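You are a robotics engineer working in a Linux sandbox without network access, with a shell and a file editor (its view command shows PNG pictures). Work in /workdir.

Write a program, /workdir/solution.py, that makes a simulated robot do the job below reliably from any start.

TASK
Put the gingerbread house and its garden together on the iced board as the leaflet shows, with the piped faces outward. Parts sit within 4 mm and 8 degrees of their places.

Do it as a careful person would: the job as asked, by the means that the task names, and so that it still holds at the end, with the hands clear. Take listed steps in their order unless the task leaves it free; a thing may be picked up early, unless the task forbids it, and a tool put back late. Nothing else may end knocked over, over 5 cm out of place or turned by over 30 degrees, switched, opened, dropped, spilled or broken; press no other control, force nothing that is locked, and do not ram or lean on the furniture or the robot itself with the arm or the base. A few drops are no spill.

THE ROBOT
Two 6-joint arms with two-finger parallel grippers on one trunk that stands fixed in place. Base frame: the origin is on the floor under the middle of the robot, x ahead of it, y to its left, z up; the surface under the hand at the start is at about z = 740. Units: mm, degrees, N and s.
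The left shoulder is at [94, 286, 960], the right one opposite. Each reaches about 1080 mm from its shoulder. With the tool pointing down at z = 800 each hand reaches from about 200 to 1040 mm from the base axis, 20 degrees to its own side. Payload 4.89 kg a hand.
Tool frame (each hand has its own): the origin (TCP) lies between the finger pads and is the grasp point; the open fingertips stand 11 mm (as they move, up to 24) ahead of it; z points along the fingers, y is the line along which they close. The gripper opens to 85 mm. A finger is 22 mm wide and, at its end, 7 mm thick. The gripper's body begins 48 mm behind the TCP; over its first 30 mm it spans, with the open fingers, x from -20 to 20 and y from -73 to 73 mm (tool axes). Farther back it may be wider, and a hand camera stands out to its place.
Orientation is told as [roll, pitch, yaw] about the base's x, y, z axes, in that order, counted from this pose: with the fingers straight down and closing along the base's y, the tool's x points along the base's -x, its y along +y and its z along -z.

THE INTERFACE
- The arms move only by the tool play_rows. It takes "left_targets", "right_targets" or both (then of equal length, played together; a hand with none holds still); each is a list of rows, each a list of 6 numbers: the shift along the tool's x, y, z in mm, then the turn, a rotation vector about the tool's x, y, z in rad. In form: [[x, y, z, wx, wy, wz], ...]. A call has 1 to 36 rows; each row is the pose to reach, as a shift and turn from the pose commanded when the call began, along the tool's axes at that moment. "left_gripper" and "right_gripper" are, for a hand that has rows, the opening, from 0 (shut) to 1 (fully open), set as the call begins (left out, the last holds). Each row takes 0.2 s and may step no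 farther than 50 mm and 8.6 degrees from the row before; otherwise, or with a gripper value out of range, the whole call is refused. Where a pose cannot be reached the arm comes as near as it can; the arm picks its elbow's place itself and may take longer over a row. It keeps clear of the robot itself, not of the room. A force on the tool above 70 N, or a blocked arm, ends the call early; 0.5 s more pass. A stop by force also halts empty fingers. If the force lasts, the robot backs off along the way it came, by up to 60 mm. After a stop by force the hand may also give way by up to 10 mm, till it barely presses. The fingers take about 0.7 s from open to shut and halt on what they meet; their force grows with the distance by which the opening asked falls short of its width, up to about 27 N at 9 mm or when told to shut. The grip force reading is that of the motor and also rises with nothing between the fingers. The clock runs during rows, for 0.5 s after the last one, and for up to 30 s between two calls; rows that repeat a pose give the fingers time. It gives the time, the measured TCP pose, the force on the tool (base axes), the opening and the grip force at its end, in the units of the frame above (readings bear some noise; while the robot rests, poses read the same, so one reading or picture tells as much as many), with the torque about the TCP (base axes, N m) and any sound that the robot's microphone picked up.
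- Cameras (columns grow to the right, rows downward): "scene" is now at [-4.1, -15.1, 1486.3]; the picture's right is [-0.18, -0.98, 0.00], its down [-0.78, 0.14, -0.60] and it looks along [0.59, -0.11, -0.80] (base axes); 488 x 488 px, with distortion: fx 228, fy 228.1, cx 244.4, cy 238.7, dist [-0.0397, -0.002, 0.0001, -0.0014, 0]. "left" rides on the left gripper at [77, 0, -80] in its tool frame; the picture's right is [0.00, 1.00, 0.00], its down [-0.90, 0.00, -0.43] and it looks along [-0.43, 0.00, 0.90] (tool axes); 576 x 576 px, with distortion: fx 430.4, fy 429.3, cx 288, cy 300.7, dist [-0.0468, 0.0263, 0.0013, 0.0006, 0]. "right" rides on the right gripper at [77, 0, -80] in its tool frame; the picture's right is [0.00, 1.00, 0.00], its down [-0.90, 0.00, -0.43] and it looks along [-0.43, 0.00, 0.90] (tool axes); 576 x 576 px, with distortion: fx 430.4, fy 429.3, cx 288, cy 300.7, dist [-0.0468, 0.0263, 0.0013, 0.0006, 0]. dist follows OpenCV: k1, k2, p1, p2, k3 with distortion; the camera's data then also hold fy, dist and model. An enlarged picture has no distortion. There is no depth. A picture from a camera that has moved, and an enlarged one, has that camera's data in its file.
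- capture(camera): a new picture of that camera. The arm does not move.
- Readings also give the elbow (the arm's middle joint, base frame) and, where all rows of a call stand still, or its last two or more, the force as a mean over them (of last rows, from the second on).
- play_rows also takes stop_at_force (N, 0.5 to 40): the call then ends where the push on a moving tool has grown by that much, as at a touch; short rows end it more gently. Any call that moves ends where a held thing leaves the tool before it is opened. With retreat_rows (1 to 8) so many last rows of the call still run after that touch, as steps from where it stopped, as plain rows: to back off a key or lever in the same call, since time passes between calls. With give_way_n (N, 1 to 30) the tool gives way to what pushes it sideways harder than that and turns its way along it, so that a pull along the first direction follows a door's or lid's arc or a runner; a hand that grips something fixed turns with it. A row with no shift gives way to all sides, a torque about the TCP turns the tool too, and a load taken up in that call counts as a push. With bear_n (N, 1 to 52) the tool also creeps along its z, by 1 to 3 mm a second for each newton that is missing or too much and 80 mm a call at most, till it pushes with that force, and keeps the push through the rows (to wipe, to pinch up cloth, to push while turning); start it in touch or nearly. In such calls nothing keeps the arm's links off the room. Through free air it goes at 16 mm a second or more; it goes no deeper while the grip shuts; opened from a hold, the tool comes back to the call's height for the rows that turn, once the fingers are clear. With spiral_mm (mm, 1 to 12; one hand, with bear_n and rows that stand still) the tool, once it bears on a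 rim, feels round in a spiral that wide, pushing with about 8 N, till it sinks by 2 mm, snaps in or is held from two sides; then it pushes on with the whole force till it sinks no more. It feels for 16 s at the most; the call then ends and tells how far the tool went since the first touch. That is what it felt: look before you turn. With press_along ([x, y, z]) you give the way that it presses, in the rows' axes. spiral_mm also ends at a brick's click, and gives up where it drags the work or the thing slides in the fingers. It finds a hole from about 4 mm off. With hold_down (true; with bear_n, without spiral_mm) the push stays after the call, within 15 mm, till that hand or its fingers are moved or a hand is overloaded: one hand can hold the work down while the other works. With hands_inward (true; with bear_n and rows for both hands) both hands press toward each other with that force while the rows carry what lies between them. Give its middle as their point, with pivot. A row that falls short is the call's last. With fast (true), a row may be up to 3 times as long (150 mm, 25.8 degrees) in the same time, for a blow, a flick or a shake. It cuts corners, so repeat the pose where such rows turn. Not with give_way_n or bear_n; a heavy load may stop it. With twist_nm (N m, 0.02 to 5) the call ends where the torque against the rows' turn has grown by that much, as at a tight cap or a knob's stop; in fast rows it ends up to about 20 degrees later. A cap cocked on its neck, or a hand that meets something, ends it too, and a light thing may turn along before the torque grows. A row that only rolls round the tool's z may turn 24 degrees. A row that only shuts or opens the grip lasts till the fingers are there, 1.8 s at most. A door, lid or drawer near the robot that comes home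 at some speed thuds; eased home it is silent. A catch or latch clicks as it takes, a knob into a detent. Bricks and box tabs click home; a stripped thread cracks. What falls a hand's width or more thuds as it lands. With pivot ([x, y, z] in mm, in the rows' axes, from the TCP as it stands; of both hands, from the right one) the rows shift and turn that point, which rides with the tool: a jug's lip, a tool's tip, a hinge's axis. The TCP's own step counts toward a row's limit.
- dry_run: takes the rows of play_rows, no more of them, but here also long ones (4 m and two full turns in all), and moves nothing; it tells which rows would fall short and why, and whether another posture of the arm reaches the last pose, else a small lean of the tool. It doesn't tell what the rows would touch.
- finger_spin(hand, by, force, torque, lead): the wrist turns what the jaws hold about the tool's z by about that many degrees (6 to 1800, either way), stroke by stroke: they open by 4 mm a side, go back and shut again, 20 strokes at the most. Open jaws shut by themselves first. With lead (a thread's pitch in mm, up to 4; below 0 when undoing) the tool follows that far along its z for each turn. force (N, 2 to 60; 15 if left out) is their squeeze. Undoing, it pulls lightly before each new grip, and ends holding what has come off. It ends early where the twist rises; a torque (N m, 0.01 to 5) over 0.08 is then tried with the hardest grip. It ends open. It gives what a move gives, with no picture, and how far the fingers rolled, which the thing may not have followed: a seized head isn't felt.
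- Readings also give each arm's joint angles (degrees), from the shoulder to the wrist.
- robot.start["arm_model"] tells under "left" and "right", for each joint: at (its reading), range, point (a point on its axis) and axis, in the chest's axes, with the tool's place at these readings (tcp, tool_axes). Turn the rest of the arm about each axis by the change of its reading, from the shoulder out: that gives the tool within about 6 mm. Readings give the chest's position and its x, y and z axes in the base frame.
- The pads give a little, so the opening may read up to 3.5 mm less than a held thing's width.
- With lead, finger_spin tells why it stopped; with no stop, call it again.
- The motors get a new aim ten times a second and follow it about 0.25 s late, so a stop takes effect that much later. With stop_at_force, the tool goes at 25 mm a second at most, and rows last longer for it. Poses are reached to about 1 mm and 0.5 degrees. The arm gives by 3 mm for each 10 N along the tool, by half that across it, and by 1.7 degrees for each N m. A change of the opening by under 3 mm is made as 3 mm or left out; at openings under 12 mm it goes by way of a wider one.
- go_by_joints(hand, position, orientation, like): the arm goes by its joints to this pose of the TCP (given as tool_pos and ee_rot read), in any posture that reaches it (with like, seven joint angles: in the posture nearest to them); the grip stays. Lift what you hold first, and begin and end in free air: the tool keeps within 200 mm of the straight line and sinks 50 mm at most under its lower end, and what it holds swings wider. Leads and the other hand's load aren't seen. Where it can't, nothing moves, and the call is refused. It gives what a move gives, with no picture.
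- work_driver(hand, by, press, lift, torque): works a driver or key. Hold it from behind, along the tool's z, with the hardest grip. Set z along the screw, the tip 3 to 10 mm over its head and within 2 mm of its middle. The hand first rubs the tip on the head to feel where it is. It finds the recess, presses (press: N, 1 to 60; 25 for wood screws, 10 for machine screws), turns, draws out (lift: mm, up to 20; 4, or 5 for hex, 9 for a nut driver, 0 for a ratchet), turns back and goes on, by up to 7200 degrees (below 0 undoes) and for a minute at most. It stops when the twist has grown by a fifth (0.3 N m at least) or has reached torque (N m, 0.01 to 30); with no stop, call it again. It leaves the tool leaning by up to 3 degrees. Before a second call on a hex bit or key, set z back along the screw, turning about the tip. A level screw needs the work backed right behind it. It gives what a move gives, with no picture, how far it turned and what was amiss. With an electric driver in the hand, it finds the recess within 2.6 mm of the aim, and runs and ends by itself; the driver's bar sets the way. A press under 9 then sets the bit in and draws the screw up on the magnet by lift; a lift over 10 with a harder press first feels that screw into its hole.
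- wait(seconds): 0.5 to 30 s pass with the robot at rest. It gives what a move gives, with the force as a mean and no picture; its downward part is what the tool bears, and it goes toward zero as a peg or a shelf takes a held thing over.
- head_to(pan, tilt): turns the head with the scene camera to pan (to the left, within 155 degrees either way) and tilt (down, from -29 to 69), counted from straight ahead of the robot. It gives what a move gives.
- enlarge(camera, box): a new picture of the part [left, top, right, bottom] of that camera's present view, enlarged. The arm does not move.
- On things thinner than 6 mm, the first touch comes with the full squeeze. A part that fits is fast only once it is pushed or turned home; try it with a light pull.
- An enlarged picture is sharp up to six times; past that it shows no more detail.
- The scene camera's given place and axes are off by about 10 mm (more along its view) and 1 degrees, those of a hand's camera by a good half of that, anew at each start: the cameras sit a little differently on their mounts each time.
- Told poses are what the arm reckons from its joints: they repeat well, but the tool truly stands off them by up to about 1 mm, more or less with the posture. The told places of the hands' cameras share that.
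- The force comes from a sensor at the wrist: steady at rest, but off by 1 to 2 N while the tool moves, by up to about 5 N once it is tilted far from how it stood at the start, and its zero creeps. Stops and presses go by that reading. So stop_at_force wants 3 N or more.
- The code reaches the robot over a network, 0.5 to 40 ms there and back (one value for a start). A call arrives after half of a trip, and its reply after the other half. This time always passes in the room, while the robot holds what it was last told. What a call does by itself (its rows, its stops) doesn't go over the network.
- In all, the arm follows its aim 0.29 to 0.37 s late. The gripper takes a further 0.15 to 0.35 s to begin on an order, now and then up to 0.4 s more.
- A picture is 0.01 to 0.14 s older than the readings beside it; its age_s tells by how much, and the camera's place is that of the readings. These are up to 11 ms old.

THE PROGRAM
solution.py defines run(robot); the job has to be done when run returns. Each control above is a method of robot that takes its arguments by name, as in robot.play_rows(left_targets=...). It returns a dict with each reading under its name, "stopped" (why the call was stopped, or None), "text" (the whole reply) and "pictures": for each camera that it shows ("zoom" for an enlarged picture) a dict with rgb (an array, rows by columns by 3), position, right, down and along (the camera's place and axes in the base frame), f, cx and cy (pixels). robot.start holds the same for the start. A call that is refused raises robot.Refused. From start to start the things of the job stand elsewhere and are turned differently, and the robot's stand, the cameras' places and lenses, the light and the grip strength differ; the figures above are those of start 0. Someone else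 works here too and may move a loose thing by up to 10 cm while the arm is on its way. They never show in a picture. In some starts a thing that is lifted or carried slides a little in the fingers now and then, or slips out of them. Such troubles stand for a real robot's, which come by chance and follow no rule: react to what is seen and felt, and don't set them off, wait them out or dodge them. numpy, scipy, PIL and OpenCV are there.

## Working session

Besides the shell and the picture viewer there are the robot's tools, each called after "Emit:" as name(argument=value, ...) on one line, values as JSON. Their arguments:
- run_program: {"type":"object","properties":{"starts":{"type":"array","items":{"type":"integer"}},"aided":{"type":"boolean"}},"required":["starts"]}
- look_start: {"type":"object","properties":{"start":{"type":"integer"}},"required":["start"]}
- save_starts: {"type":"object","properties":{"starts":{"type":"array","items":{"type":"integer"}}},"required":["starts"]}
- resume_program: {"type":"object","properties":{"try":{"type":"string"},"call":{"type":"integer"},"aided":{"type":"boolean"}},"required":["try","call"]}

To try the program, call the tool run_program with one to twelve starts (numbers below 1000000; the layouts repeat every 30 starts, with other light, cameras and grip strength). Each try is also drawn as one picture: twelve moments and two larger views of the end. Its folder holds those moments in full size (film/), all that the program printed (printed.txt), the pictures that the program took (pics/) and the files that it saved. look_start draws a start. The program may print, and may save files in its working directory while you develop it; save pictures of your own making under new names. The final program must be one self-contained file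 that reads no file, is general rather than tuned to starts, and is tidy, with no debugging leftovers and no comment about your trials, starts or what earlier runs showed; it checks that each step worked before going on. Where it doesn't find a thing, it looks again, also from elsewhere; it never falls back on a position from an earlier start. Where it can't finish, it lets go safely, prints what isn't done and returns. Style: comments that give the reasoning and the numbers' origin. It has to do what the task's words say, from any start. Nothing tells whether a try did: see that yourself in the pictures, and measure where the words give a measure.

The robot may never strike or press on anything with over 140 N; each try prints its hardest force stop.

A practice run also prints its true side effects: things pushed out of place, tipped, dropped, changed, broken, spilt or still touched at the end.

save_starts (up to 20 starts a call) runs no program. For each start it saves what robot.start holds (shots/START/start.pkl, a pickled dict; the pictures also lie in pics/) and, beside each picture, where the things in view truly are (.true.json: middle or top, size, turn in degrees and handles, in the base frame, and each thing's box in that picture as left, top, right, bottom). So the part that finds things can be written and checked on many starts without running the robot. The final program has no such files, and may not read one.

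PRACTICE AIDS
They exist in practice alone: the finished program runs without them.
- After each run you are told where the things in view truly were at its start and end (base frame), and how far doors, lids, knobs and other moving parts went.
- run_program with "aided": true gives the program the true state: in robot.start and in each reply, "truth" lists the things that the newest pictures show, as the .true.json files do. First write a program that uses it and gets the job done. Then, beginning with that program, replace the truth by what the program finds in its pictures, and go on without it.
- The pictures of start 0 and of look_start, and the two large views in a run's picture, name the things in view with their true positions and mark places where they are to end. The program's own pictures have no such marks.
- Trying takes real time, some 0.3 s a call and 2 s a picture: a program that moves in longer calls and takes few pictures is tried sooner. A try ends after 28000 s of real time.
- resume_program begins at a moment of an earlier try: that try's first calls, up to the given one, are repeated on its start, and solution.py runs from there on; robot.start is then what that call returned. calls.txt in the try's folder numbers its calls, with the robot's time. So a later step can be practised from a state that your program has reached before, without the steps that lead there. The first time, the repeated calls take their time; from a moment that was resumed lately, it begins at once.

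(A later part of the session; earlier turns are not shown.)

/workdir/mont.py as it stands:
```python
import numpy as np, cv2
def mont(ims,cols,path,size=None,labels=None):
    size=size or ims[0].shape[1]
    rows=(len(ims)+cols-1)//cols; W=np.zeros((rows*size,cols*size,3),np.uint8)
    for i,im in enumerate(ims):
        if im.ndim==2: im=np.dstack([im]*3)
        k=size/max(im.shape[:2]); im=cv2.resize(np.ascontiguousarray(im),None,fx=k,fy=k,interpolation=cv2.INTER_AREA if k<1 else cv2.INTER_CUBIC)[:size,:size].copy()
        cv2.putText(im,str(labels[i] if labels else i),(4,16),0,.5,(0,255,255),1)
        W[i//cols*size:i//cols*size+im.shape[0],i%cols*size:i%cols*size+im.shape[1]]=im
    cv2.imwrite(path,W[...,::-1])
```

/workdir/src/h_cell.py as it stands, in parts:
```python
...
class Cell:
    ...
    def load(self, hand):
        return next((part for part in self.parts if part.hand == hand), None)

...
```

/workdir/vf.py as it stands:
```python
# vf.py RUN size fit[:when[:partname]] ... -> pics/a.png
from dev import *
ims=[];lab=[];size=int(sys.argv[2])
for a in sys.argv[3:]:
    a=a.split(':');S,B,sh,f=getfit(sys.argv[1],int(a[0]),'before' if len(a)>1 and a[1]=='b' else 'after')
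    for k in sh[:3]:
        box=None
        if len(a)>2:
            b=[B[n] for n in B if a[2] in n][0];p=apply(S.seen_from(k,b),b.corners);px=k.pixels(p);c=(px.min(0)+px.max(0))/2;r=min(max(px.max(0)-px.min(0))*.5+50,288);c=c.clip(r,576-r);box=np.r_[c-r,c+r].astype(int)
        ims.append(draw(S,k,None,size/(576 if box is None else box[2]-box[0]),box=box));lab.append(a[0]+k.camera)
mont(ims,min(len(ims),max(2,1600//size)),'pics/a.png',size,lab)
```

```bash
cd /workdir && for r in 026_start16 027_start16 028_start16 029_start16 030_start16 031_start17 032_start17; do echo "== $r"; cat runs/$r/printed.txt | cut -c1-200 | head -14; done; grep -h -E "jaws [0-9]\.[0-9] ->" runs/033*/log.txt runs/041*/log.txt | awk '{print $2,$4,$5}' | tr -d , | awk '$3>12 && $1<5' | sort -k2 -n | head -24 | tr '\n' ';'
```

```text
== 026_start16
9 5.5 3 9.1>6.8/6 8.8>6.8/4 9.1>5.7/30 9.9>6.0/0 9.9>6.5/0 8.8>6.0/1 9.9>6.5/0
8.5 5 3 8.8>5.7/7 8.1>6.0/1 8.1>6.0/1 8.1>5.7/6 8.1>5.7/6 8.1>5.7/6 8.1>5.7/5
9.5 5 3 9.9>5.7/5 9.9>5.7/6 9.9>5.7/5 9.9>5.7/5 9.9>6.0/4 9.9>6.0/1 9.9>5.7/6
11 5 3 10.9>5.2/36 10.9>6.0/0 10.9>6.0/0 10.9>6.0/0 10.9>6.0/0 10.9>6.0/0 10.9>5.7/0
9 4 3 9.6>5.2/7 9.9>5.2/7 9.9>5.2/6 9.9>5.2/7 9.9>5.2/6 9.9>5.2/6 9.9>5.2/6
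9 4 1 9.9>5.2/6 9.9>5.2/6 9.9>5.2/7 9.9>5.2/6 9.9>5.2/6 9.9>5.2/6 9.9>5.2/7
16 4 1 16.1>5.2/6 16.1>5.2/6 16.1>5.2/6 16.1>5.2/6 16.1>5.2/6 16.1>5.2/6 16.1>5.2/6
40 4 3 40.0>5.2/7 40.0>5.2/6 40.0>5.2/6 40.0>5.2/6 40.0>5.2/6 40.0>5.2/6 40.0>5.2/7
16 4 3 16.1>5.2/6 16.1>5.2/6 16.1>5.2/7 16.1>5.2/6 16.1>5.2/6 16.1>5.2/6 16.1>5.2/6
== 027_start16
7 4 7.3/0>6.8/6 6.8/0>5.7/30 6.0/0>5.2/35 6.0/0>5.2/6 6.0/0>5.2/6 6.0/0>5.2/5 6.0/0>5.2/5 6.0/0>5.2/6
6.5 3.5 6.0/0>5.2/6 6.0/0>5.2/6 6.0/0>5.2/6 6.0/0>5.2/7 6.0/0>5.2/11 6.0/0>5.2/7 6.0/0>5.2/7 6.0/0>5.2/6
7.5 4.5 8.1/0>5.2/6 8.1/0>5.2/4 8.1/0>5.2/4 8.1/0>5.2/6 8.1/0>5.2/6 8.1/0>5.2/6 8.1/0>5.2/6 8.1/0>5.2/5
8 5 8.1/0>6.0/0 8.1/0>5.2/5 8.1/0>5.2/5 8.1/0>5.2/5 8.1/0>6.0/0 8.1/0>5.7/1 8.1/0>6.0/0 7.5/0>5.7/0
== 028_start16
6.8/11/1.9s 6.8/8/1.8s 6.8/7/1.9s 6.8/7/1.9s 6.8/6/1.9s 6.8/6/2.1s 6.8/6/2.1s 6.8/6/1.9s 6.8/6/1.9s 6.8/6/1.8s 6.8/6/2.1s 6.8/6/1.9s 6.8/6/1.8s 6.8/6/1.9s
t: 207.8
left_tool_pos: [494.8, 402.4, 1302.6]
left_ee_rot: [-0.2, -31.1, -65.0]
left_ft_force: [0.6, 0.4, 0.8]
left_mean force: [0.37, 0.51, 0.73]
left_torque: [0.05, 0.1, -0.06]
left_gripper_width: 85.3
left_grip_force: 0.2
left_joint angles: [-33.9, -12.6, 0.0, 80.9, 62.7, 59.4, -100.5]
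left_elbow: [-12.9, 363.3, 1375.0]
right_tool_pos: [850.8, -420.8, 811.8]
right_ee_rot: [0.3, 0.3, -68.1]
right_ft_force: [0.9, 0.1, 1.0]
== 029_start16
6.8/11/1.5s 5.2/34/1.4s 5.7/6/1.5s 5.7/6/1.5s 5.7/7/1.5s 5.7/6/1.5s 5.7/7/1.5s 5.7/6/1.5s 5.7/6/1.5s 5.7/6/1.4s
5.7/6/1.9s 5.7/6/1.7s 5.7/6/1.9s 5.7/7/1.9s 5.7/7/2.1s 5.7/7/1.9s 5.7/6/1.9s 5.7/6/1.8s 5.7/6/1.9s 5.7/6/1.9s
5.7/7/1.8s 5.7/6/2.1s 5.7/7/1.9s 5.7/6/1.9s 5.7/6/1.7s 5.7/6/1.8s 5.7/6/1.9s 5.7/7/1.9s 5.7/6/1.8s 5.7/7/1.9s
5.7/7/1.3s 5.7/6/1.3s 5.7/6/1.3s 5.7/6/1.3s 5.7/6/1.3s 5.7/6/1.3s 5.7/6/1.2s 5.7/7/1.5s 5.7/6/1.3s 5.7/6/1.2s
5.7/6/2.1s 5.7/7/1.7s 5.7/6/1.6s 5.7/6/1.7s 5.7/6/1.6s 5.7/6/1.7s 5.7/6/1.7s 5.7/6/1.6s 5.7/6/1.7s 5.7/6/1.5s
== 030_start16
dict_keys(['stopped', 'text', 'every row is in reach'])
6.8/10 | 1.0s 6.8/10 | 2.0s 6.8/10 | 3.0s 6.8/10 | 4.0s 6.8/11
6.8/8 | 1.0s 6.8/8 | 2.0s 6.8/8 | 3.0s 6.8/9 | 4.0s 6.8/9
5.2/32 | 1.0s 5.2/33 | 2.0s 5.2/32 | 3.0s 5.2/32 | 4.0s 5.2/32
5.7/8 | 1.0s 5.7/8 | 2.0s 5.7/8 | 3.0s 5.7/8 | 4.0s 5.7/8
5.7/4 | 1.0s 5.7/4 | 2.0s 5.7/4 | 3.0s 5.7/4 | 4.0s 5.7/4
5.7/7 | 1.0s 5.7/8 | 2.0s 5.7/8 | 3.0s 5.7/7 | 4.0s 5.7/7
== 031_start17
21 22.0/1 22.0/2 29.2/1 21.6/6 22.0/2 22.0/2 22.0/2 22.0/1 22.0/2 22.0/1 22.0/2 22.0/1 22.0/3 22.0/1 22.0/2
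20 23.2/2 21.6/3 21.2/3 21.2/3 21.2/4 21.2/4 21.2/4 21.2/4 21.2/3 21.2/4 21.2/3 21.2/4 21.2/3 21.2/4 21.2/4
(19.6, 35.4)
== 032_start17
(21.6, 5.2, '')(21.6, 4.1, '')(22.0, 3.3, '')(22.0, 3.9, '')(22.0, 3.9, '')(22.0, 3.2, '')(22.0, 4.1, '')(30.0, 0.8, '')(21.6, 2.4, 'measured one')(21.6, 2.8, '')(21.6, 3.4, '')(21.6, 3.9, '')(21.6, 3
4.4 4.3 34.6;4.5 4.3 36.2;4.5 4.3 37.2;4.4 4.8 32.8;3.4 4.9 32.7;4.4 4.9 28.7;4.5 4.9 38.0;4.4 5.1 31.7;4.4 5.1 31.9;4.4 5.1 31.9;4.4 5.1 32.5;4.4 5.2 28.3;4.4 5.2 32.2;4.4 5.2 32.6;4.5 5.2 37.6;4.5 5.2 38.2;4.5 5.2 38.5;4.4 5.3 33.0;4.4 5.3 34.0;4.4 5.3 35.1;4.3 5.5 22.7;4.4 5.5 26.0;4.4 5.5 34.6;4.5 5.5 20.0;
```

```bash
cd /workdir && for f in runs/023*/log.txt runs/033*/log.txt runs/041*/log.txt; do awk '/^take/{p=$4" "$5} /width/{if($4>14 && $2<8) print p,$2,$4}' $f; done | sed 's/(.[a-z]*.,//' | awk '{k=($2=="wall"||$2=="gable"||$2=="roof"||$2=="tree")?$2:$1; w=$(NF-1); f=$NF; s[k]=s[k] sprintf("%s/%d ",w,f)} END{for(k in s) print k, s[k]}' | while read k rest; do echo "$k: $(echo $rest | tr ' ' '\n' | sort -n | head -14 | tr '\n' ' ')"; done; grep -h -E "jaws 4\.[0-9] ->" runs/041*/log.txt | awk '$5<14{print int($5)}' | sort -n | uniq -c | tr '\n' ';'; grep -A3 -E "take call.*roof" runs/023_start16/log.txt | grep width
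```

```text
gable: 4.3/37 4.7/35 4.7/36 4.8/28 4.9/37 5.1/33 5.2/31 5.2/33 5.3/34 5.5/20 5.5/21 5.5/28 5.5/29 5.5/34 
fence: 4.3/34 4.7/35 4.8/31 4.8/32 4.9/31 5.1/28 5.1/33 5.2/28 5.2/32 5.2/38 5.5/29 5.6/23 5.6/31 5.6/34 
tree: 5.2/31 5.2/37 5.5/35 5.6/33 5.6/34 5.6/34 5.7/33 5.7/33 5.7/37 5.9/34 6.0/29 6.0/30 6.0/34 6.0/34 
wall: 4.5/32 4.8/28 4.8/34 5.1/28 5.1/28 5.1/32 5.2/31 5.2/33 5.2/33 5.2/33 5.2/33 5.2/35 5.2/36 5.2/37 
roof: 3.9/34 3.9/35 4.1/36 4.3/35 4.8/32 4.8/32 4.8/32 4.8/33 4.9/33 5.1/28 5.1/29 5.1/31 5.1/33 5.2/30 
      3 3;      6 4;     17 5;     15 6;      8 7;      3 8;      1 9;      1 10;   width 3.9 force 34.8
   width 3.9 force 35.4
```

```bash
cd /workdir && export OMP_NUM_THREADS=1 OPENBLAS_NUM_THREADS=1 && sed -n 2,11p runs/041_start43/log.txt | cut -c1-200; python3 vf.py 041_start43 520 13:b 13 15
```

```text
   fit 1 [0, 1, 2] board [ 1.9  1.9 -1.   0.   0.  -0.2] 0.68; house rack [ 0.3  0.2 -1.5  0.   0.  -0.1] 0.93; garden rack [-1.  -0.1 -1.2  0.   0.  -0.1] 0.94; leaflet [ 0.1  0.2  1.5  0.   0.  -0.3
   fit 2 [16] max 1.00
   fit 3 [17] max 1.00
   fit 4 [0, 1, 2] red lollipop [-0.2  0.1  0.2  0.1 -0.1 -0. ] 0.92; max 0.92
   fit 5 [18, 19, 20] red lollipop [0.  0.  0.1 0.5 0.4 0. ] 0.99; max 0.99
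   fit 6 [0, 1, 2] yellow lollipop [ 0.1 -0.   0.2 -1.2  1.2 -0. ] 0.93; max 0.93
   fit 7 [21, 22, 23] yellow lollipop [ 0.1  0.   0.2 -0.4  1.  -0. ] 0.94; max 0.94
   mounts [ 0.18 13.2   4.19  0.15  0.03  0.01] [ 2.22 -1.57  1.04 -0.21 -0.26 -0.04]
   board [ 797.7 -237.2  739. ] -3.9; house rack [ 863.1 -495.3  738.5] 77.2; garden rack [848.6  49.5 738.8] 95.7; leaflet [ 501.4 -262.8  741.5] 90.0; red lollipop [ 984.4 -145.   749.9] 22.0; yello
   survey took 245s
```

View /workdir/pics/a.png

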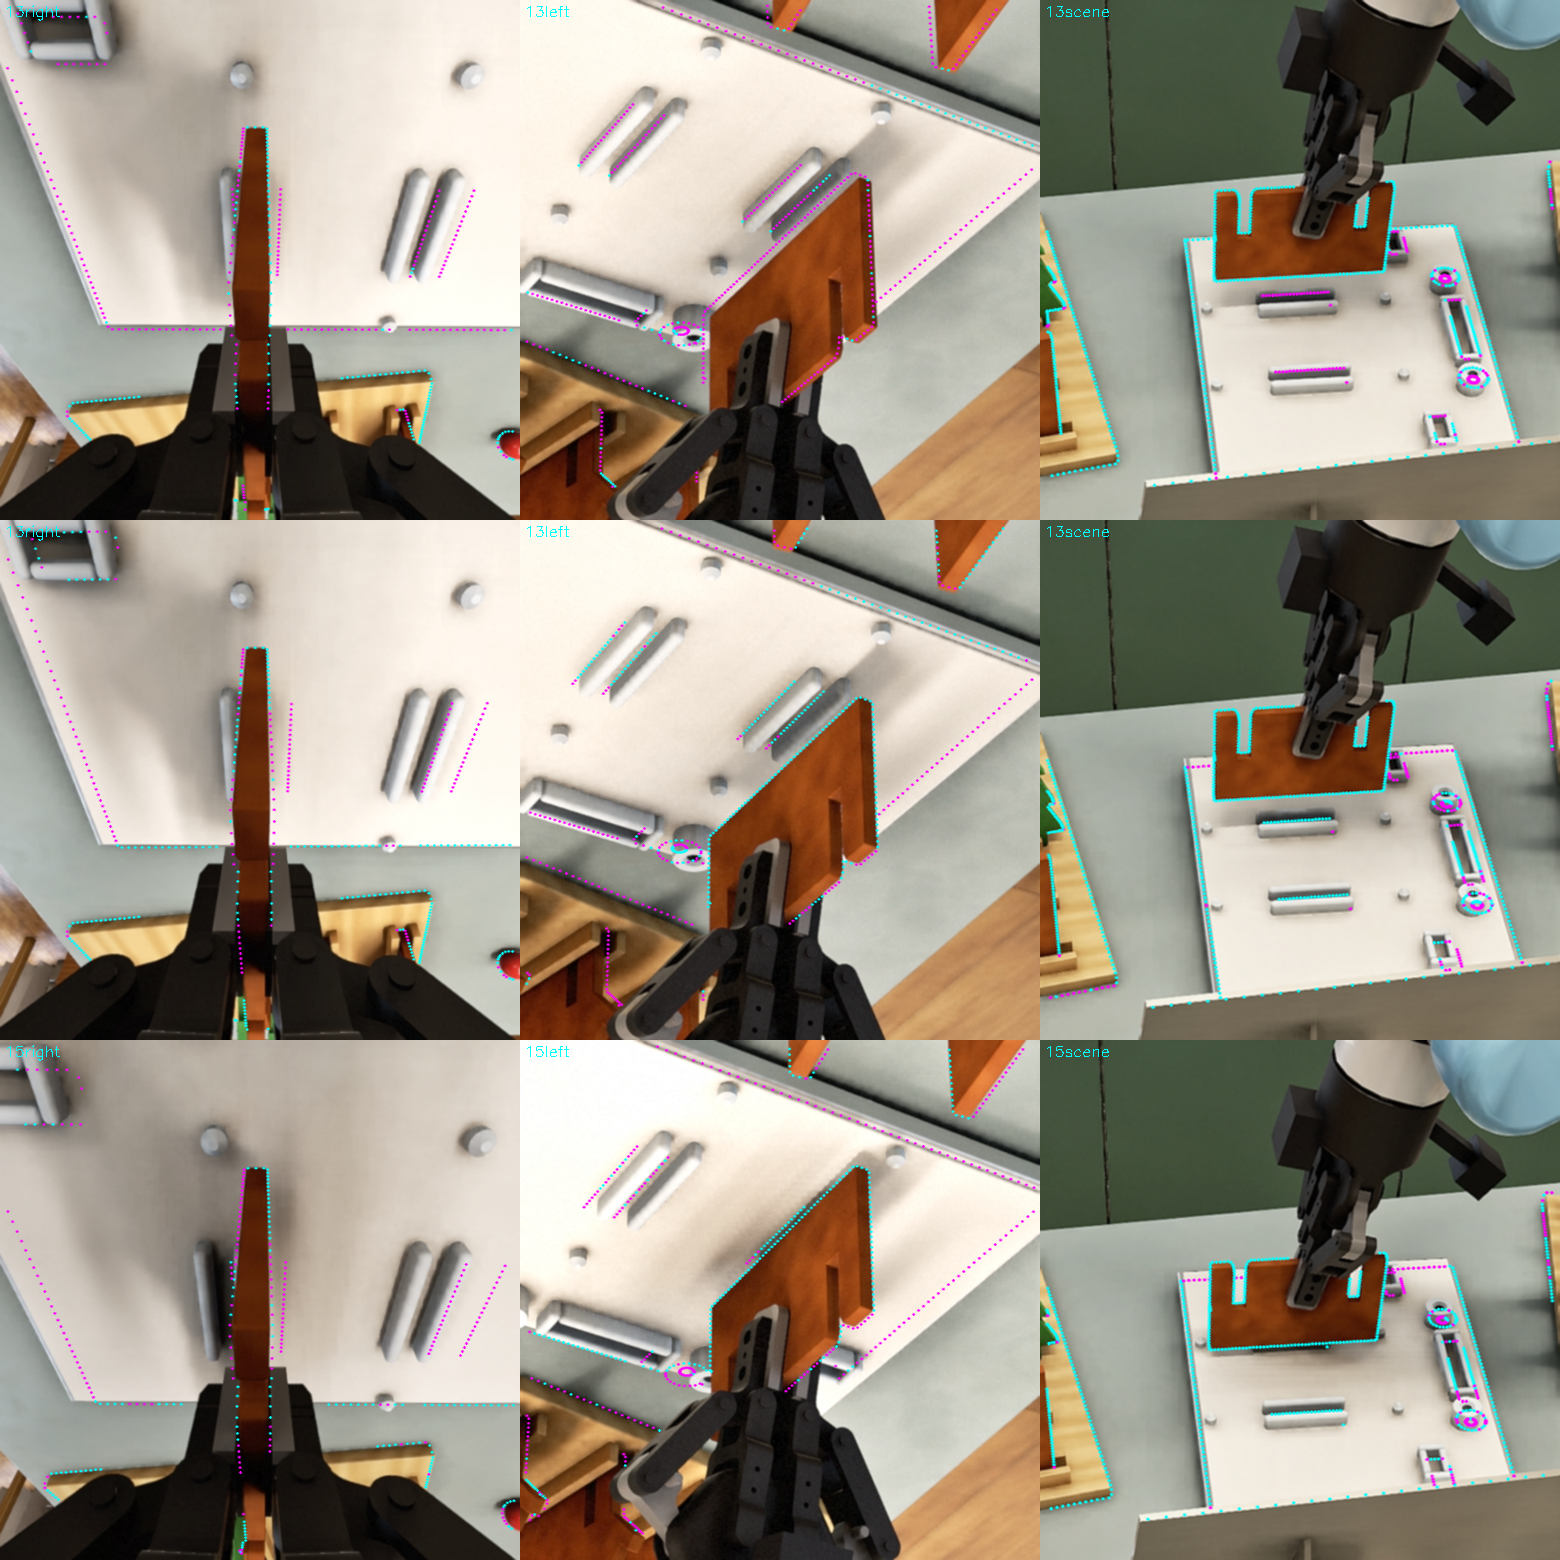

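```bash
cd /workdir && export OMP_NUM_THREADS=1 OPENBLAS_NUM_THREADS=1 && cat > t.py <<'EOF'
from dev import *
for d in sorted(glob.glob('runs/033*')+glob.glob('runs/041*')):
    T=[t for i in range(16) for t in (pickle.load(open(d+'/s%03d.pkl'%i,'rb'))['truth'] or []) if t['name'][:4]=='iced'][0]
    out=[]
    for fn in sorted(glob.glob(d+'/f[0-9]*.pkl')):
        f=pickle.load(open(fn,'rb'))
        if 'board' in f['free']:
            p=f['after']['bodies']['board'][0];out.append(((p[:3,3]-T['centre'])@p[:3,:3])[:2])
    out=np.array(out);e=np.linalg.norm(out,axis=1)
    print(d[5:],out[0].round(1),'med',np.median(out,0).round(1),''.join(str(min(int(v),9)) for v in e))
EOF
python3 t.py
```

```text
033_start1 [-1.2  0. ] med [-0.7 -1. ] 11111003231011111111111111
033_start11 [ 0.2 -0.3] med [-0.6 -0.7] 0111111112111111111221100000002000000001000001111110000
033_start12 [0.2 0.8] med [0.  0.2] 000000000000000000001111100000001101111111101111
033_start16 [-0.3 -0.3] med [-0.7 -0.7] 01145421111111100101211000000010001111100011011110000
033_start17 [-0.3  0.5] med [-0.5 -0.4] 00000000010000010000011011110000101001101100000010
033_start19 [ 0.  -0.5] med [ 0.2 -0.3] 000000000000000100001011000011111000010000000100000000
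033_start2 [-1.7 -0.3] med [-1.1  0.1] 1111100000010110022223432222133333311001121000000101
033_start21 [-0.1  0.1] med [-0.  -0.1] 00000000000000000000000000000010000111100100000000010
033_start3 [1.8 0. ] med [ 1.1 -0.2] 111111121111211111101222110011111000000001000011000
033_start4 [-0.3  0.5] med [-0.5  0.4] 01100000100001110111000111210001111000000011000000100010001
033_start5 [ 1.1 -0.2] med [0.5 0.5] 1000000000000112000110000000210112222221111111112333
033_start9 [ 0.4 -0.7] med [-0.4 -0.3] 0000110011111111100010012111100110000000000010000000111100001111
041_start30 [-0.7  0.5] med [-1.   0.1] 0111100000000101111222211111111110000000000000111111111110110100111111111
041_start36 [-0.3  0.3] med [-1.   0.5] 0111110000101100000111100000001111111222111000002222222
041_start37 [-0.  -1.6] med [-0.8 -1.3] 111111111111111122221111000000001122221122222222222222
041_start38 [-0.1 -0.2] med [-1.2 -0.1] 00011101111111100011022110000000000003211111111111111111101111121111111
041_start40 [-0.8  0.6] med [-1.   0.3] 0111100000111101001100000000122222200000002222222000111100212202111111111
041_start43 [-0.3  0.7] med [-0.8  0.5] 059999139999011000000110000000001011000000000000011111111111100001111
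041_start44 [-1.3 -0.5] med [-1.3 -1.2] 1222211100000001111111111221111122212221112111111110001222211222222221121
041_start45 [1.2 0. ] med [0.9 0. ] 100001111101101101110011110000000011111111111000000001110000000110
041_start48 [ 0.3 -0.9] med [ 0. -1.] 0110112221222111122211111100001111111000000000001111110000011110000
041_start50 [-2.1 -1.7] med [-1.9 -1.2] 2222211212222222211222223222222322222222222222111111333333333322
041_start52 [-0.2 -0.5] med [ 0.1 -0.6] 00010000000000001000000000001111000000000000000000000000110001
041_start55 [-0.1 -0.3] med [0.3 0.3] 000001110000000001111111110011111110010000000000
```

```bash
cd /workdir && ls && wc -l src/*.py
```

```text
boardfit.py
build.py
cal0.pkl
cal0.py
cal1.pkl
cal1.py
cal2.py
cal3.pkl
cal3.py
cal3_14_12.pkl
cal3_15_14.pkl
cal3_16_12.pkl
cal3_16_15.pkl
cal4.py
cal5.py
dev.py
diag.py
ed.py
exp1.py
exp1b.py
exp2.py
exp3.py
exp4.py
exp5.py
exp6.py
exp7.py
geofit.py
h1.pkl
h2.pkl
hooks.py
leaf.py
lib0.py
log.txt
mont.py
o1.txt
o2.txt
pics
planall.py
planf.py
rect.py
runs
sh.sh
shots
sol_033.py
solution.py
src
src_v1
src_v2
src_v3
src_v4
src_v5
start0
t.py
tab.py
te.py
te2.py
th.py
th2.py
tl.py
tn.py
tp.py
tt.py
tw.py
v1.py
vf.py
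  159 src/a_geom.py
  199 src/b_model.py
  180 src/c_vision.py
  156 src/d_arm.py
  285 src/e_plan.py
  179 src/f_find.py
   95 src/g_robot.py
  243 src/h_cell.py
  266 src/i_job.py
 1762 total
```

```bash
cd /workdir && cat src/a_geom.py src/b_model.py
```

```text
import collections
import functools
import heapq
import itertools

import cv2
import numpy as np
from scipy.spatial import ConvexHull
from scipy.spatial.transform import Rotation

# ------------------------------------------------------------------ geometry
# Lengths are in mm and angles in degrees. A pose is a 4 x 4 matrix.

X, Y, Z = np.eye(3)


def unit(v):
    v = np.asarray(v, float)
    return v / np.maximum(np.linalg.norm(v, axis=-1, keepdims=True), 1e-9)


def cross(a, b):
    """As numpy's, which is slow on small arrays."""
    return a[..., [1, 2, 0]] * b[..., [2, 0, 1]] - a[..., [2, 0, 1]] * b[..., [1, 2, 0]]


def frame(axes=np.eye(3), at=(0, 0, 0)):
    pose = np.eye(4)
    pose[:3, :3], pose[:3, 3] = axes, at
    return pose


def shift(*v):
    return frame(at=np.ravel(v))


def turn(axis, angle):
    return frame(Rotation.from_rotvec(np.radians(angle) * np.asarray(axis, float)).as_matrix())


def inv(pose):
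    return frame(pose[:3, :3].T, -pose[:3, :3].T @ pose[:3, 3])


def apply(pose, points):
    return np.asarray(points, float) @ pose[:3, :3].T + pose[:3, 3]


def from_step(v):
    """The pose of a shift (mm) and a rotation vector (rad)."""
    return frame(Rotation.from_rotvec(v[3:]).as_matrix(), v[:3])


def to_step(pose):
    return np.r_[pose[:3, 3], Rotation.from_matrix(pose[:3, :3]).as_rotvec()]


def gap(a, b):
    """Distance and angle between two poses."""
    step = to_step(inv(a) @ b)
    return np.linalg.norm(step[:3]), np.degrees(np.linalg.norm(step[3:]))


def heading(angle):
    return np.multiply.outer(np.cos(np.radians(angle)), X) + np.multiply.outer(np.sin(np.radians(angle)), Y)


def bearing(v):
    return np.degrees(np.arctan2(v[1], v[0]))


class Solid:
    """A convex piece of one material: its face planes, and samples along its edges."""

    def __init__(self, corners, material, spacing=4.0, fitted=True):
        self.corners, self.material = np.array(corners, float), material
        hull = ConvexHull(self.corners)
        self.planes = hull.equations[np.unique(hull.equations.round(5), axis=0, return_index=True)[1]]
        samples = []  # point, direction, and the normals of the two faces that meet there
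        for i, face in enumerate(hull.simplices):
            for k, j in enumerate(hull.neighbors[i]):
                first, second = hull.equations[[i, j], :3]
                if fitted and i < j and first @ second < 0.9999:
                    a, b = self.corners[np.delete(face, k)]
                    n = max(1, round(np.linalg.norm(b - a) / spacing))
                    samples += [[a + (b - a) * (m + 0.5) / n, unit(b - a), first, second] for m in range(n)]
        self.edges = np.array(samples).reshape(-1, 4, 3)


def block(xs, ys, zs, material, **options):
    return Solid(list(itertools.product(xs, ys, zs)), material, **options)


def slab(outline, material, **options):
    """A piece of a biscuit: a convex outline in x and z, 7 mm thick along y."""
    return Solid([(x, y, z) for x, z in outline for y in (-3.5, 3.5)], material, **options)


def rod(a, b, radius, material, sides=16, **options):
    a, b = np.array(a, float), np.array(b, float)
    u = unit(np.cross(b - a, [0.36, 0.48, 0.8]))
    v = unit(np.cross(b - a, u))
    angles = np.arange(sides) * 2 * np.pi / sides
    ring = radius * (np.outer(np.cos(angles), u) + np.outer(np.sin(angles), v))
    return Solid(np.r_[a + ring, b + ring], material, **options)


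class Body:
    """A rigid thing. It rides on its carrier, if it has one; in a hand, its pose is in that tool's frame.

    Marks are thin solids that only lend their outlines to the fit and hide nothing.
    """

    def __init__(self, name, solids, marks=(), pose=None, hand=None):
        self.name, self.solids, self.marks = name, solids, marks
        self.set(pose, hand=hand)
        most = max(len(s.planes) for s in solids)
        self.planes = np.array([np.resize(s.planes, (most, 4)) for s in solids], np.float32)
        self.materials = np.array([s.material for s in solids], "U8")
        drawn = [*solids, *marks]
        self.edges = np.concatenate([s.edges for s in drawn])
        self.edge_materials = np.repeat([s.material for s in drawn], [len(s.edges) for s in drawn])
        self.corners = np.concatenate([s.corners for s in solids])
        self.middle = (self.corners.min(0) + self.corners.max(0)) / 2
        self.half = self.corners.max(0) - self.middle
        self.radius = np.linalg.norm(self.corners - self.middle, axis=1).max()

    @property
    def pose(self):
        if self.carrier is None:
            return self.local
        return None if self.carrier.local is None else self.carrier.local @ self.local

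    def set(self, pose, carrier=None, hand=None, pivot=(0, 0, 0)):
        """`pivot` is the point of the body about which it may have turned."""
        self.pivot = shift(pivot)
        self.local, self.carrier, self.hand = inv(carrier.pose) @ pose if carrier else pose, carrier, hand

    def distance(self, points):
        """How far points in the body's frame lie outside it; somewhat too little beside a sharp edge."""
        least = np.full(len(points), np.inf)
        for solid in self.solids:
            least = np.minimum(least, (solid.planes[:, :3] @ points.T + solid.planes[:, 3:]).max(0))
        return least

    def cast(self, origin, rays):
        """For unit rays in the body's frame: the distance to the first solid hit, and its material."""
        distance, material = np.full(len(rays), np.inf), np.full(len(rays), "", "U8")
        near = np.linalg.norm(np.cross(self.middle - origin, rays), axis=1) < self.radius
        if near.any():
            normals = self.planes[..., :3]
            height = (normals @ origin + self.planes[..., 3]).astype(np.float32)
            rate = np.tensordot(rays[near].astype(np.float32), normals, (1, 2))
            t = -height / np.where(np.abs(rate) < 1e-7, 1e-7, rate)
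            enter = np.where(rate <= -1e-7, t, 0).max(2)
            leave = np.where(rate > -1e-7, t, np.inf).min(2)
            enter = np.where((0 < enter) & (enter < leave), enter, np.inf)
            distance[near], material[near] = enter.min(1), self.materials[enter.argmin(1)]
        return distance, material


# -------------------------------------------------------------------- models
# Sizes were measured on enlarged pictures of the kit. Every thing has z up and its front (the piped face,
# the garden, the leaflet's print) toward -y; the origin is in the middle of its underside.

TABLE = 740.0
FLOOR = 16.0          # the top of the icing sheet over the table
RACK_FLOOR = 10.0
HOUSE = 30.0          # y of the house's middle on the board
GABLE_SLOT = 40.0     # the walls' slots lie this far either side of their middle
APEX = 124.8          # the gables' height; they slope at 45 degrees down to their hooks
ROOF = 94.0           # a roof's length down the slope
HOOK = 95.3           # from a gable's apex down the slope to the hook that stops the roof
BALL = 11.5           # a lollipop's radius
STICK = 48.5          # from the middle of the ball to the tip of the stick
LYING = turn(Y, -80)  # a lollipop that rests on its ball and its tip, with the stick along x


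def mirrored(outline):
    return [outline, [(-x, z) for x, z in outline]]


def rectangle(left, right, bottom, top):
    return [(left, bottom), (right, bottom), (right, top), (left, top)]


def wall_solids():
    pieces = [rectangle(-60, 60, 0, 34.5), [(-35.7, 34.5), (35.7, 34.5), (35.7, 66), (33.4, 70), (-33.4, 70), (-35.7, 66)],
              *mirrored([(44.3, 34.5), (60, 34.5), (60, 70), (46.6, 70), (44.3, 66)])]
    return [slab(piece, "biscuit", spacing=2.5) for piece in pieces]


def gable_solids():
    pieces = [[(-33.4, 0), (33.4, 0), (35.7, 4), (35.7, 35.8), (-35.7, 35.8), (-35.7, 4)],
              *mirrored([(46.6, 0), (58, 0), (58, 35.8), (44.3, 35.8), (44.3, 4)]),
              [(-58, 35.8), (58, 35.8), (73.4, 51.4), (0, APEX), (-73.4, 51.4)],
              *mirrored([(67.4, 57.4), (73.4, 51.4), (79, 57.1), (73, 63.1)])]
    return [slab(piece, "biscuit", spacing=2.5) for piece in pieces]


def roof_solids():
    return [slab(rectangle(-65, 65, 0, ROOF), "biscuit", spacing=2.5)]


def tree_solids(height):
    tier = (height - 14) / 3
    pieces = [rectangle(-9.8, 9.8, 0, 14)]
    for i, (lower, upper) in enumerate(((23, 10.4), (17.8, 6.7), (12.7, 0.05))):
        z = 14 + i * tier
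        pieces.append([(-lower, z), (lower, z), (upper, z + tier), (-upper, z + tier)])
    return [slab(piece, "green", spacing=2) for piece in pieces]


def fence_solids():
    pickets = [[(x - 7, 0), (x + 7, 0), (x + 7, 30), (x, 36), (x - 7, 30)] for x in (-21, -7, 7, 21)]
    return [slab(picket, "biscuit", spacing=2) for picket in pickets]


def candy_solids():
    """The candy stick; its origin is in its middle."""
    return [rod((-60, 0, 0), (60, 0, 0), 5, "sugar", spacing=2)]


def lollipop_solids(colour):
    """A lollipop; its origin is in the middle of the ball, and the stick points along -z."""
    k = np.arange(150) + 0.5
    height, angle = 1 - 2 * k / len(k), k * np.pi * (3 - 5 ** 0.5)
    ball = np.c_[np.sqrt(1 - height ** 2) * np.cos(angle), np.sqrt(1 - height ** 2) * np.sin(angle), height]
    stick = np.r_[ring(0, 0, 1 - BALL, 3, 16), ring(0, 0, 1.3 - STICK, 3, 16), ring(0, 0, -STICK, 1.7, 16)]
    return [Solid(ball * (BALL + 0.1), colour), Solid(stick, "stick", spacing=1.5)]


def piped(a, b, width):
    """A round-topped ridge of icing on the board. Shadows blur its foot and ends, so only its top is fitted."""
    a, b = np.array([*a, 0.0]), np.array([*b, 0.0])
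    across, radius = np.cross(Z, unit(b - a)), width / 2
    profile = [(-radius, FLOOR), (radius, FLOOR)]
    profile += [(radius * np.cos(t), 26.1 - radius + radius * np.sin(t)) for t in np.linspace(0, np.pi, 9)]
    ridge = Solid([end + across * x + Z * z for end in (a, b) for x, z in profile], "icing", spacing=2.5)
    ridge.edges = ridge.edges[(np.abs(ridge.edges[:, 1] @ unit(b - a)) > 0.99) & (ridge.edges[:, 0, 2] > FLOOR + 1)]
    return ridge


def ring(x, y, z, radius, sides=24):
    return heading(np.arange(sides) * 360 / sides) * radius + (x, y, z)


def disc(x, y, z, radius, material):
    return Solid(np.r_[ring(x, y, z - 0.02, radius), ring(x, y, z, radius)], material)


def make_board():
    solids = [block((-130, 130), (-105, 105), (0, FLOOR), "silver", fitted=False)]
    marks = [block((-128.3, 128.3), (-103.3, 103.3), (FLOOR - 0.02, FLOOR), "sheet")]
    for x, y, half in ((-98, -50, 13.1), (98, -50, 13.1), (0, -82, 31.1)):  # sockets of the trees and the fence
        for side in (-1, 1):
            solids.append(piped((x - half + 4, y + side * 6.65), (x + half - 4, y + side * 6.65), 5))
            solids.append(piped((x + side * half, y - 6.5), (x + side * half, y + 6.5), 5))
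    for side, other in itertools.product((-1, 1), repeat=2):  # the walls' grooves, and the beads at their ends
        x, y = side * GABLE_SLOT, HOUSE + other * 65.2
        solids.append(piped((x + other * 7.15, HOUSE - 25), (x + other * 7.15, HOUSE + 25), 5.7))
        solids.append(Solid(np.r_[ring(x, y, FLOOR, 4, 12), ring(x, y, 21.5, 4, 12), ring(x, y, 24.1, 1.5, 12)],
                            "bead", fitted=False))
    for x in (-53, 53):  # the lollipops' sockets; a chamfer 1.8 mm wide leads into each hole
        solids.append(rod((x, -80, FLOOR), (x, -80, 28.2), 10, "socket", fitted=False))
        marks += [disc(x, -80, 30, 10, "rim"), disc(x, -80, 28.3, 3.4, "hole")]
    return Body("board", solids, marks)


class Rack(Body):
    """A wooden base with a pair of rails along x for each slot."""

    def __init__(self, name, half_x, half_y, half_rail, slots, solids=(), marks=()):
        rails = [block((-half_rail, half_rail), (y + side * 4.6, y + side * 10.6), (RACK_FLOOR, 22), "wood",
                       fitted=False) for y in slots for side in (-1, 1)]
        super().__init__(name, [block((-half_x, half_x), (-half_y, half_y), (0, RACK_FLOOR), "wood"), *rails, *solids],
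                         marks)
        self.slots = slots


def make_house_rack():
    return Rack("house rack", 75, 115, 65, (-90, -30, 30, 90))


def make_garden_rack():
    solids, marks = [], []
    for side in (-1, 1):  # two holders for lollipops, and the candy stick's cradle
        solids.append(rod((side * 40, -60, RACK_FLOOR), (side * 40, -60, 23), 9, "wood", fitted=False))
        marks += [disc(side * 40, -60, 24, 9, "rim"), disc(side * 40, -60, 23.2, 3.45, "hole")]
        solids.append(block((side * 31, side * 39), (-125, -105), (RACK_FLOOR, 25), "wood", fitted=False))
    return Rack("garden rack", 100, 140, 75, (0, 60, 120), solids, marks)


def make_leaflet():
    profile = [(-96, 0), (-93, 0), (54, 262), (55.5, 264.5), (57.5, 264.5), (58.5, 262)]
    panel = Solid([(x, y, z) for x in (-210, 210) for y, z in profile], "paper", 8)
    props = [Solid([(x + d, y, z) for d in (-1, 1) for y, z in ((-90, 2), (70, 2), (30, 212))], "paper", fitted=False)
             for x in (-126, 126)]
    # Its larger pictures, by their places across and up the panel, are easier to see than its edges.
    pictures = [rectangle(56.5, 143.5, 7.5, 78.5), rectangle(32, 98, 127, 161),
                [(-88.5, 86.5), (-70.5, 62), (-77.5, 47.5), (-97.5, 31), (-121, 40), (-126, 55)]]
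    pictures += [[(u - 19, v), (u + 3, v + 21), (u + 19, v), (u, v - 20)]
                 for u, v in ((-149, 131), (-45, 138), (158, 138), (54, 227), (157, 227))]
    marks = [Solid([(u, 0.497 * v - 96 - d, 0.868 * v) for u, v in picture for d in (0, 0.02)], "ink", 6)
             for picture in pictures]
    return Body("leaflet", [panel, block((-210, 210), (-96, 96), (0, 1.5), "paper", spacing=8), *props], marks)


class Part(Body):
    """A piece of the kit: where its rack holds it at first, and where the leaflet puts it on the board."""

    def __init__(self, name, kind, solids, rack=None, racked=None, place=None):
        super().__init__(name, solids, pose=racked)
        self.kind, self.carrier, self.place, self.grasp = kind, rack, place, None

    def hold(self):
        """The grasp in which the part now truly lies."""
        return self.grasp._replace(tool=inv(self.pose))

    def thin(self, thickness):
        """A biscuit keeps the dent of a hard grip, and then shows thinner all over."""
        self.edges[:, 0, 1] = self.edges[:, 0, 1].clip(-thickness / 2, thickness / 2)
        self.planes[np.abs(self.planes[..., 1]) > 0.99, 3] = -self.edges[:, 0, 1].max()

    def astray(self, pose, place):
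        """How far a pose is from a place, as a share of the 4 mm or 8 degrees that the task allows."""
        distance = np.linalg.norm(apply(pose, self.middle) - apply(place, self.middle))
        axis = {"candy": 0, "lollipop": 2}.get(self.kind)  # these are round about an axis
        angle = gap(pose, place)[1] if axis is None else np.degrees(np.arccos(min(abs(pose[:, axis] @ place[:, axis]), 1)))
        return max(distance / 4, angle / 8)


def make_parts(house_rack, garden_rack):
    """The parts in the order of the leaflet's steps 2 to 8. Left and right are as seen from the garden."""
    def slot(x, y):
        return shift(x, y, RACK_FLOOR)

    def stand(x, y, angle=0):
        return shift(x, y, FLOOR) @ turn(Z, angle)

    def slope(side):
        return shift(0, HOUSE, FLOOR + APEX) @ turn(Z, 90 * side) @ turn(X, -45) @ shift(0, -3.5, -HOOK)

    ridge = shift(0, HOUSE, FLOOR + APEX + (5 + ROOF - HOOK) * 2 ** 0.5) @ turn(Z, 90)  # in the V between the roofs' edges
    return [
        Part("right wall", "wall", wall_solids(), house_rack, slot(0, -90), stand(40, HOUSE, 90)),
        Part("left wall", "wall", wall_solids(), house_rack, slot(0, -30), stand(-40, HOUSE, -90)),
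        Part("door gable", "gable", gable_solids(), house_rack, slot(0, 30), stand(0, HOUSE - GABLE_SLOT)),
        Part("window gable", "gable", gable_solids(), house_rack, slot(0, 90), stand(0, HOUSE + GABLE_SLOT, 180)),
        Part("right roof", "roof", roof_solids(), garden_rack, slot(0, 60), slope(1)),
        Part("left roof", "roof", roof_solids(), garden_rack, slot(0, 120), slope(-1)),
        Part("candy stick", "candy", candy_solids(), garden_rack, shift(0, -115, 25), ridge),
        Part("tall tree", "tree", tree_solids(88), garden_rack, slot(-70, 0), stand(-98, -50)),
        Part("short tree", "tree", tree_solids(60), garden_rack, slot(70, 0), stand(98, -50)),
        Part("fence", "fence", fence_solids(), garden_rack, slot(0, 0), stand(0, -82)),
        Part("red lollipop", "lollipop", lollipop_solids("red"), place=shift(-53, -80, FLOOR + STICK)),
        Part("yellow lollipop", "lollipop", lollipop_solids("yellow"), place=shift(53, -80, FLOOR + STICK)),
    ]
```

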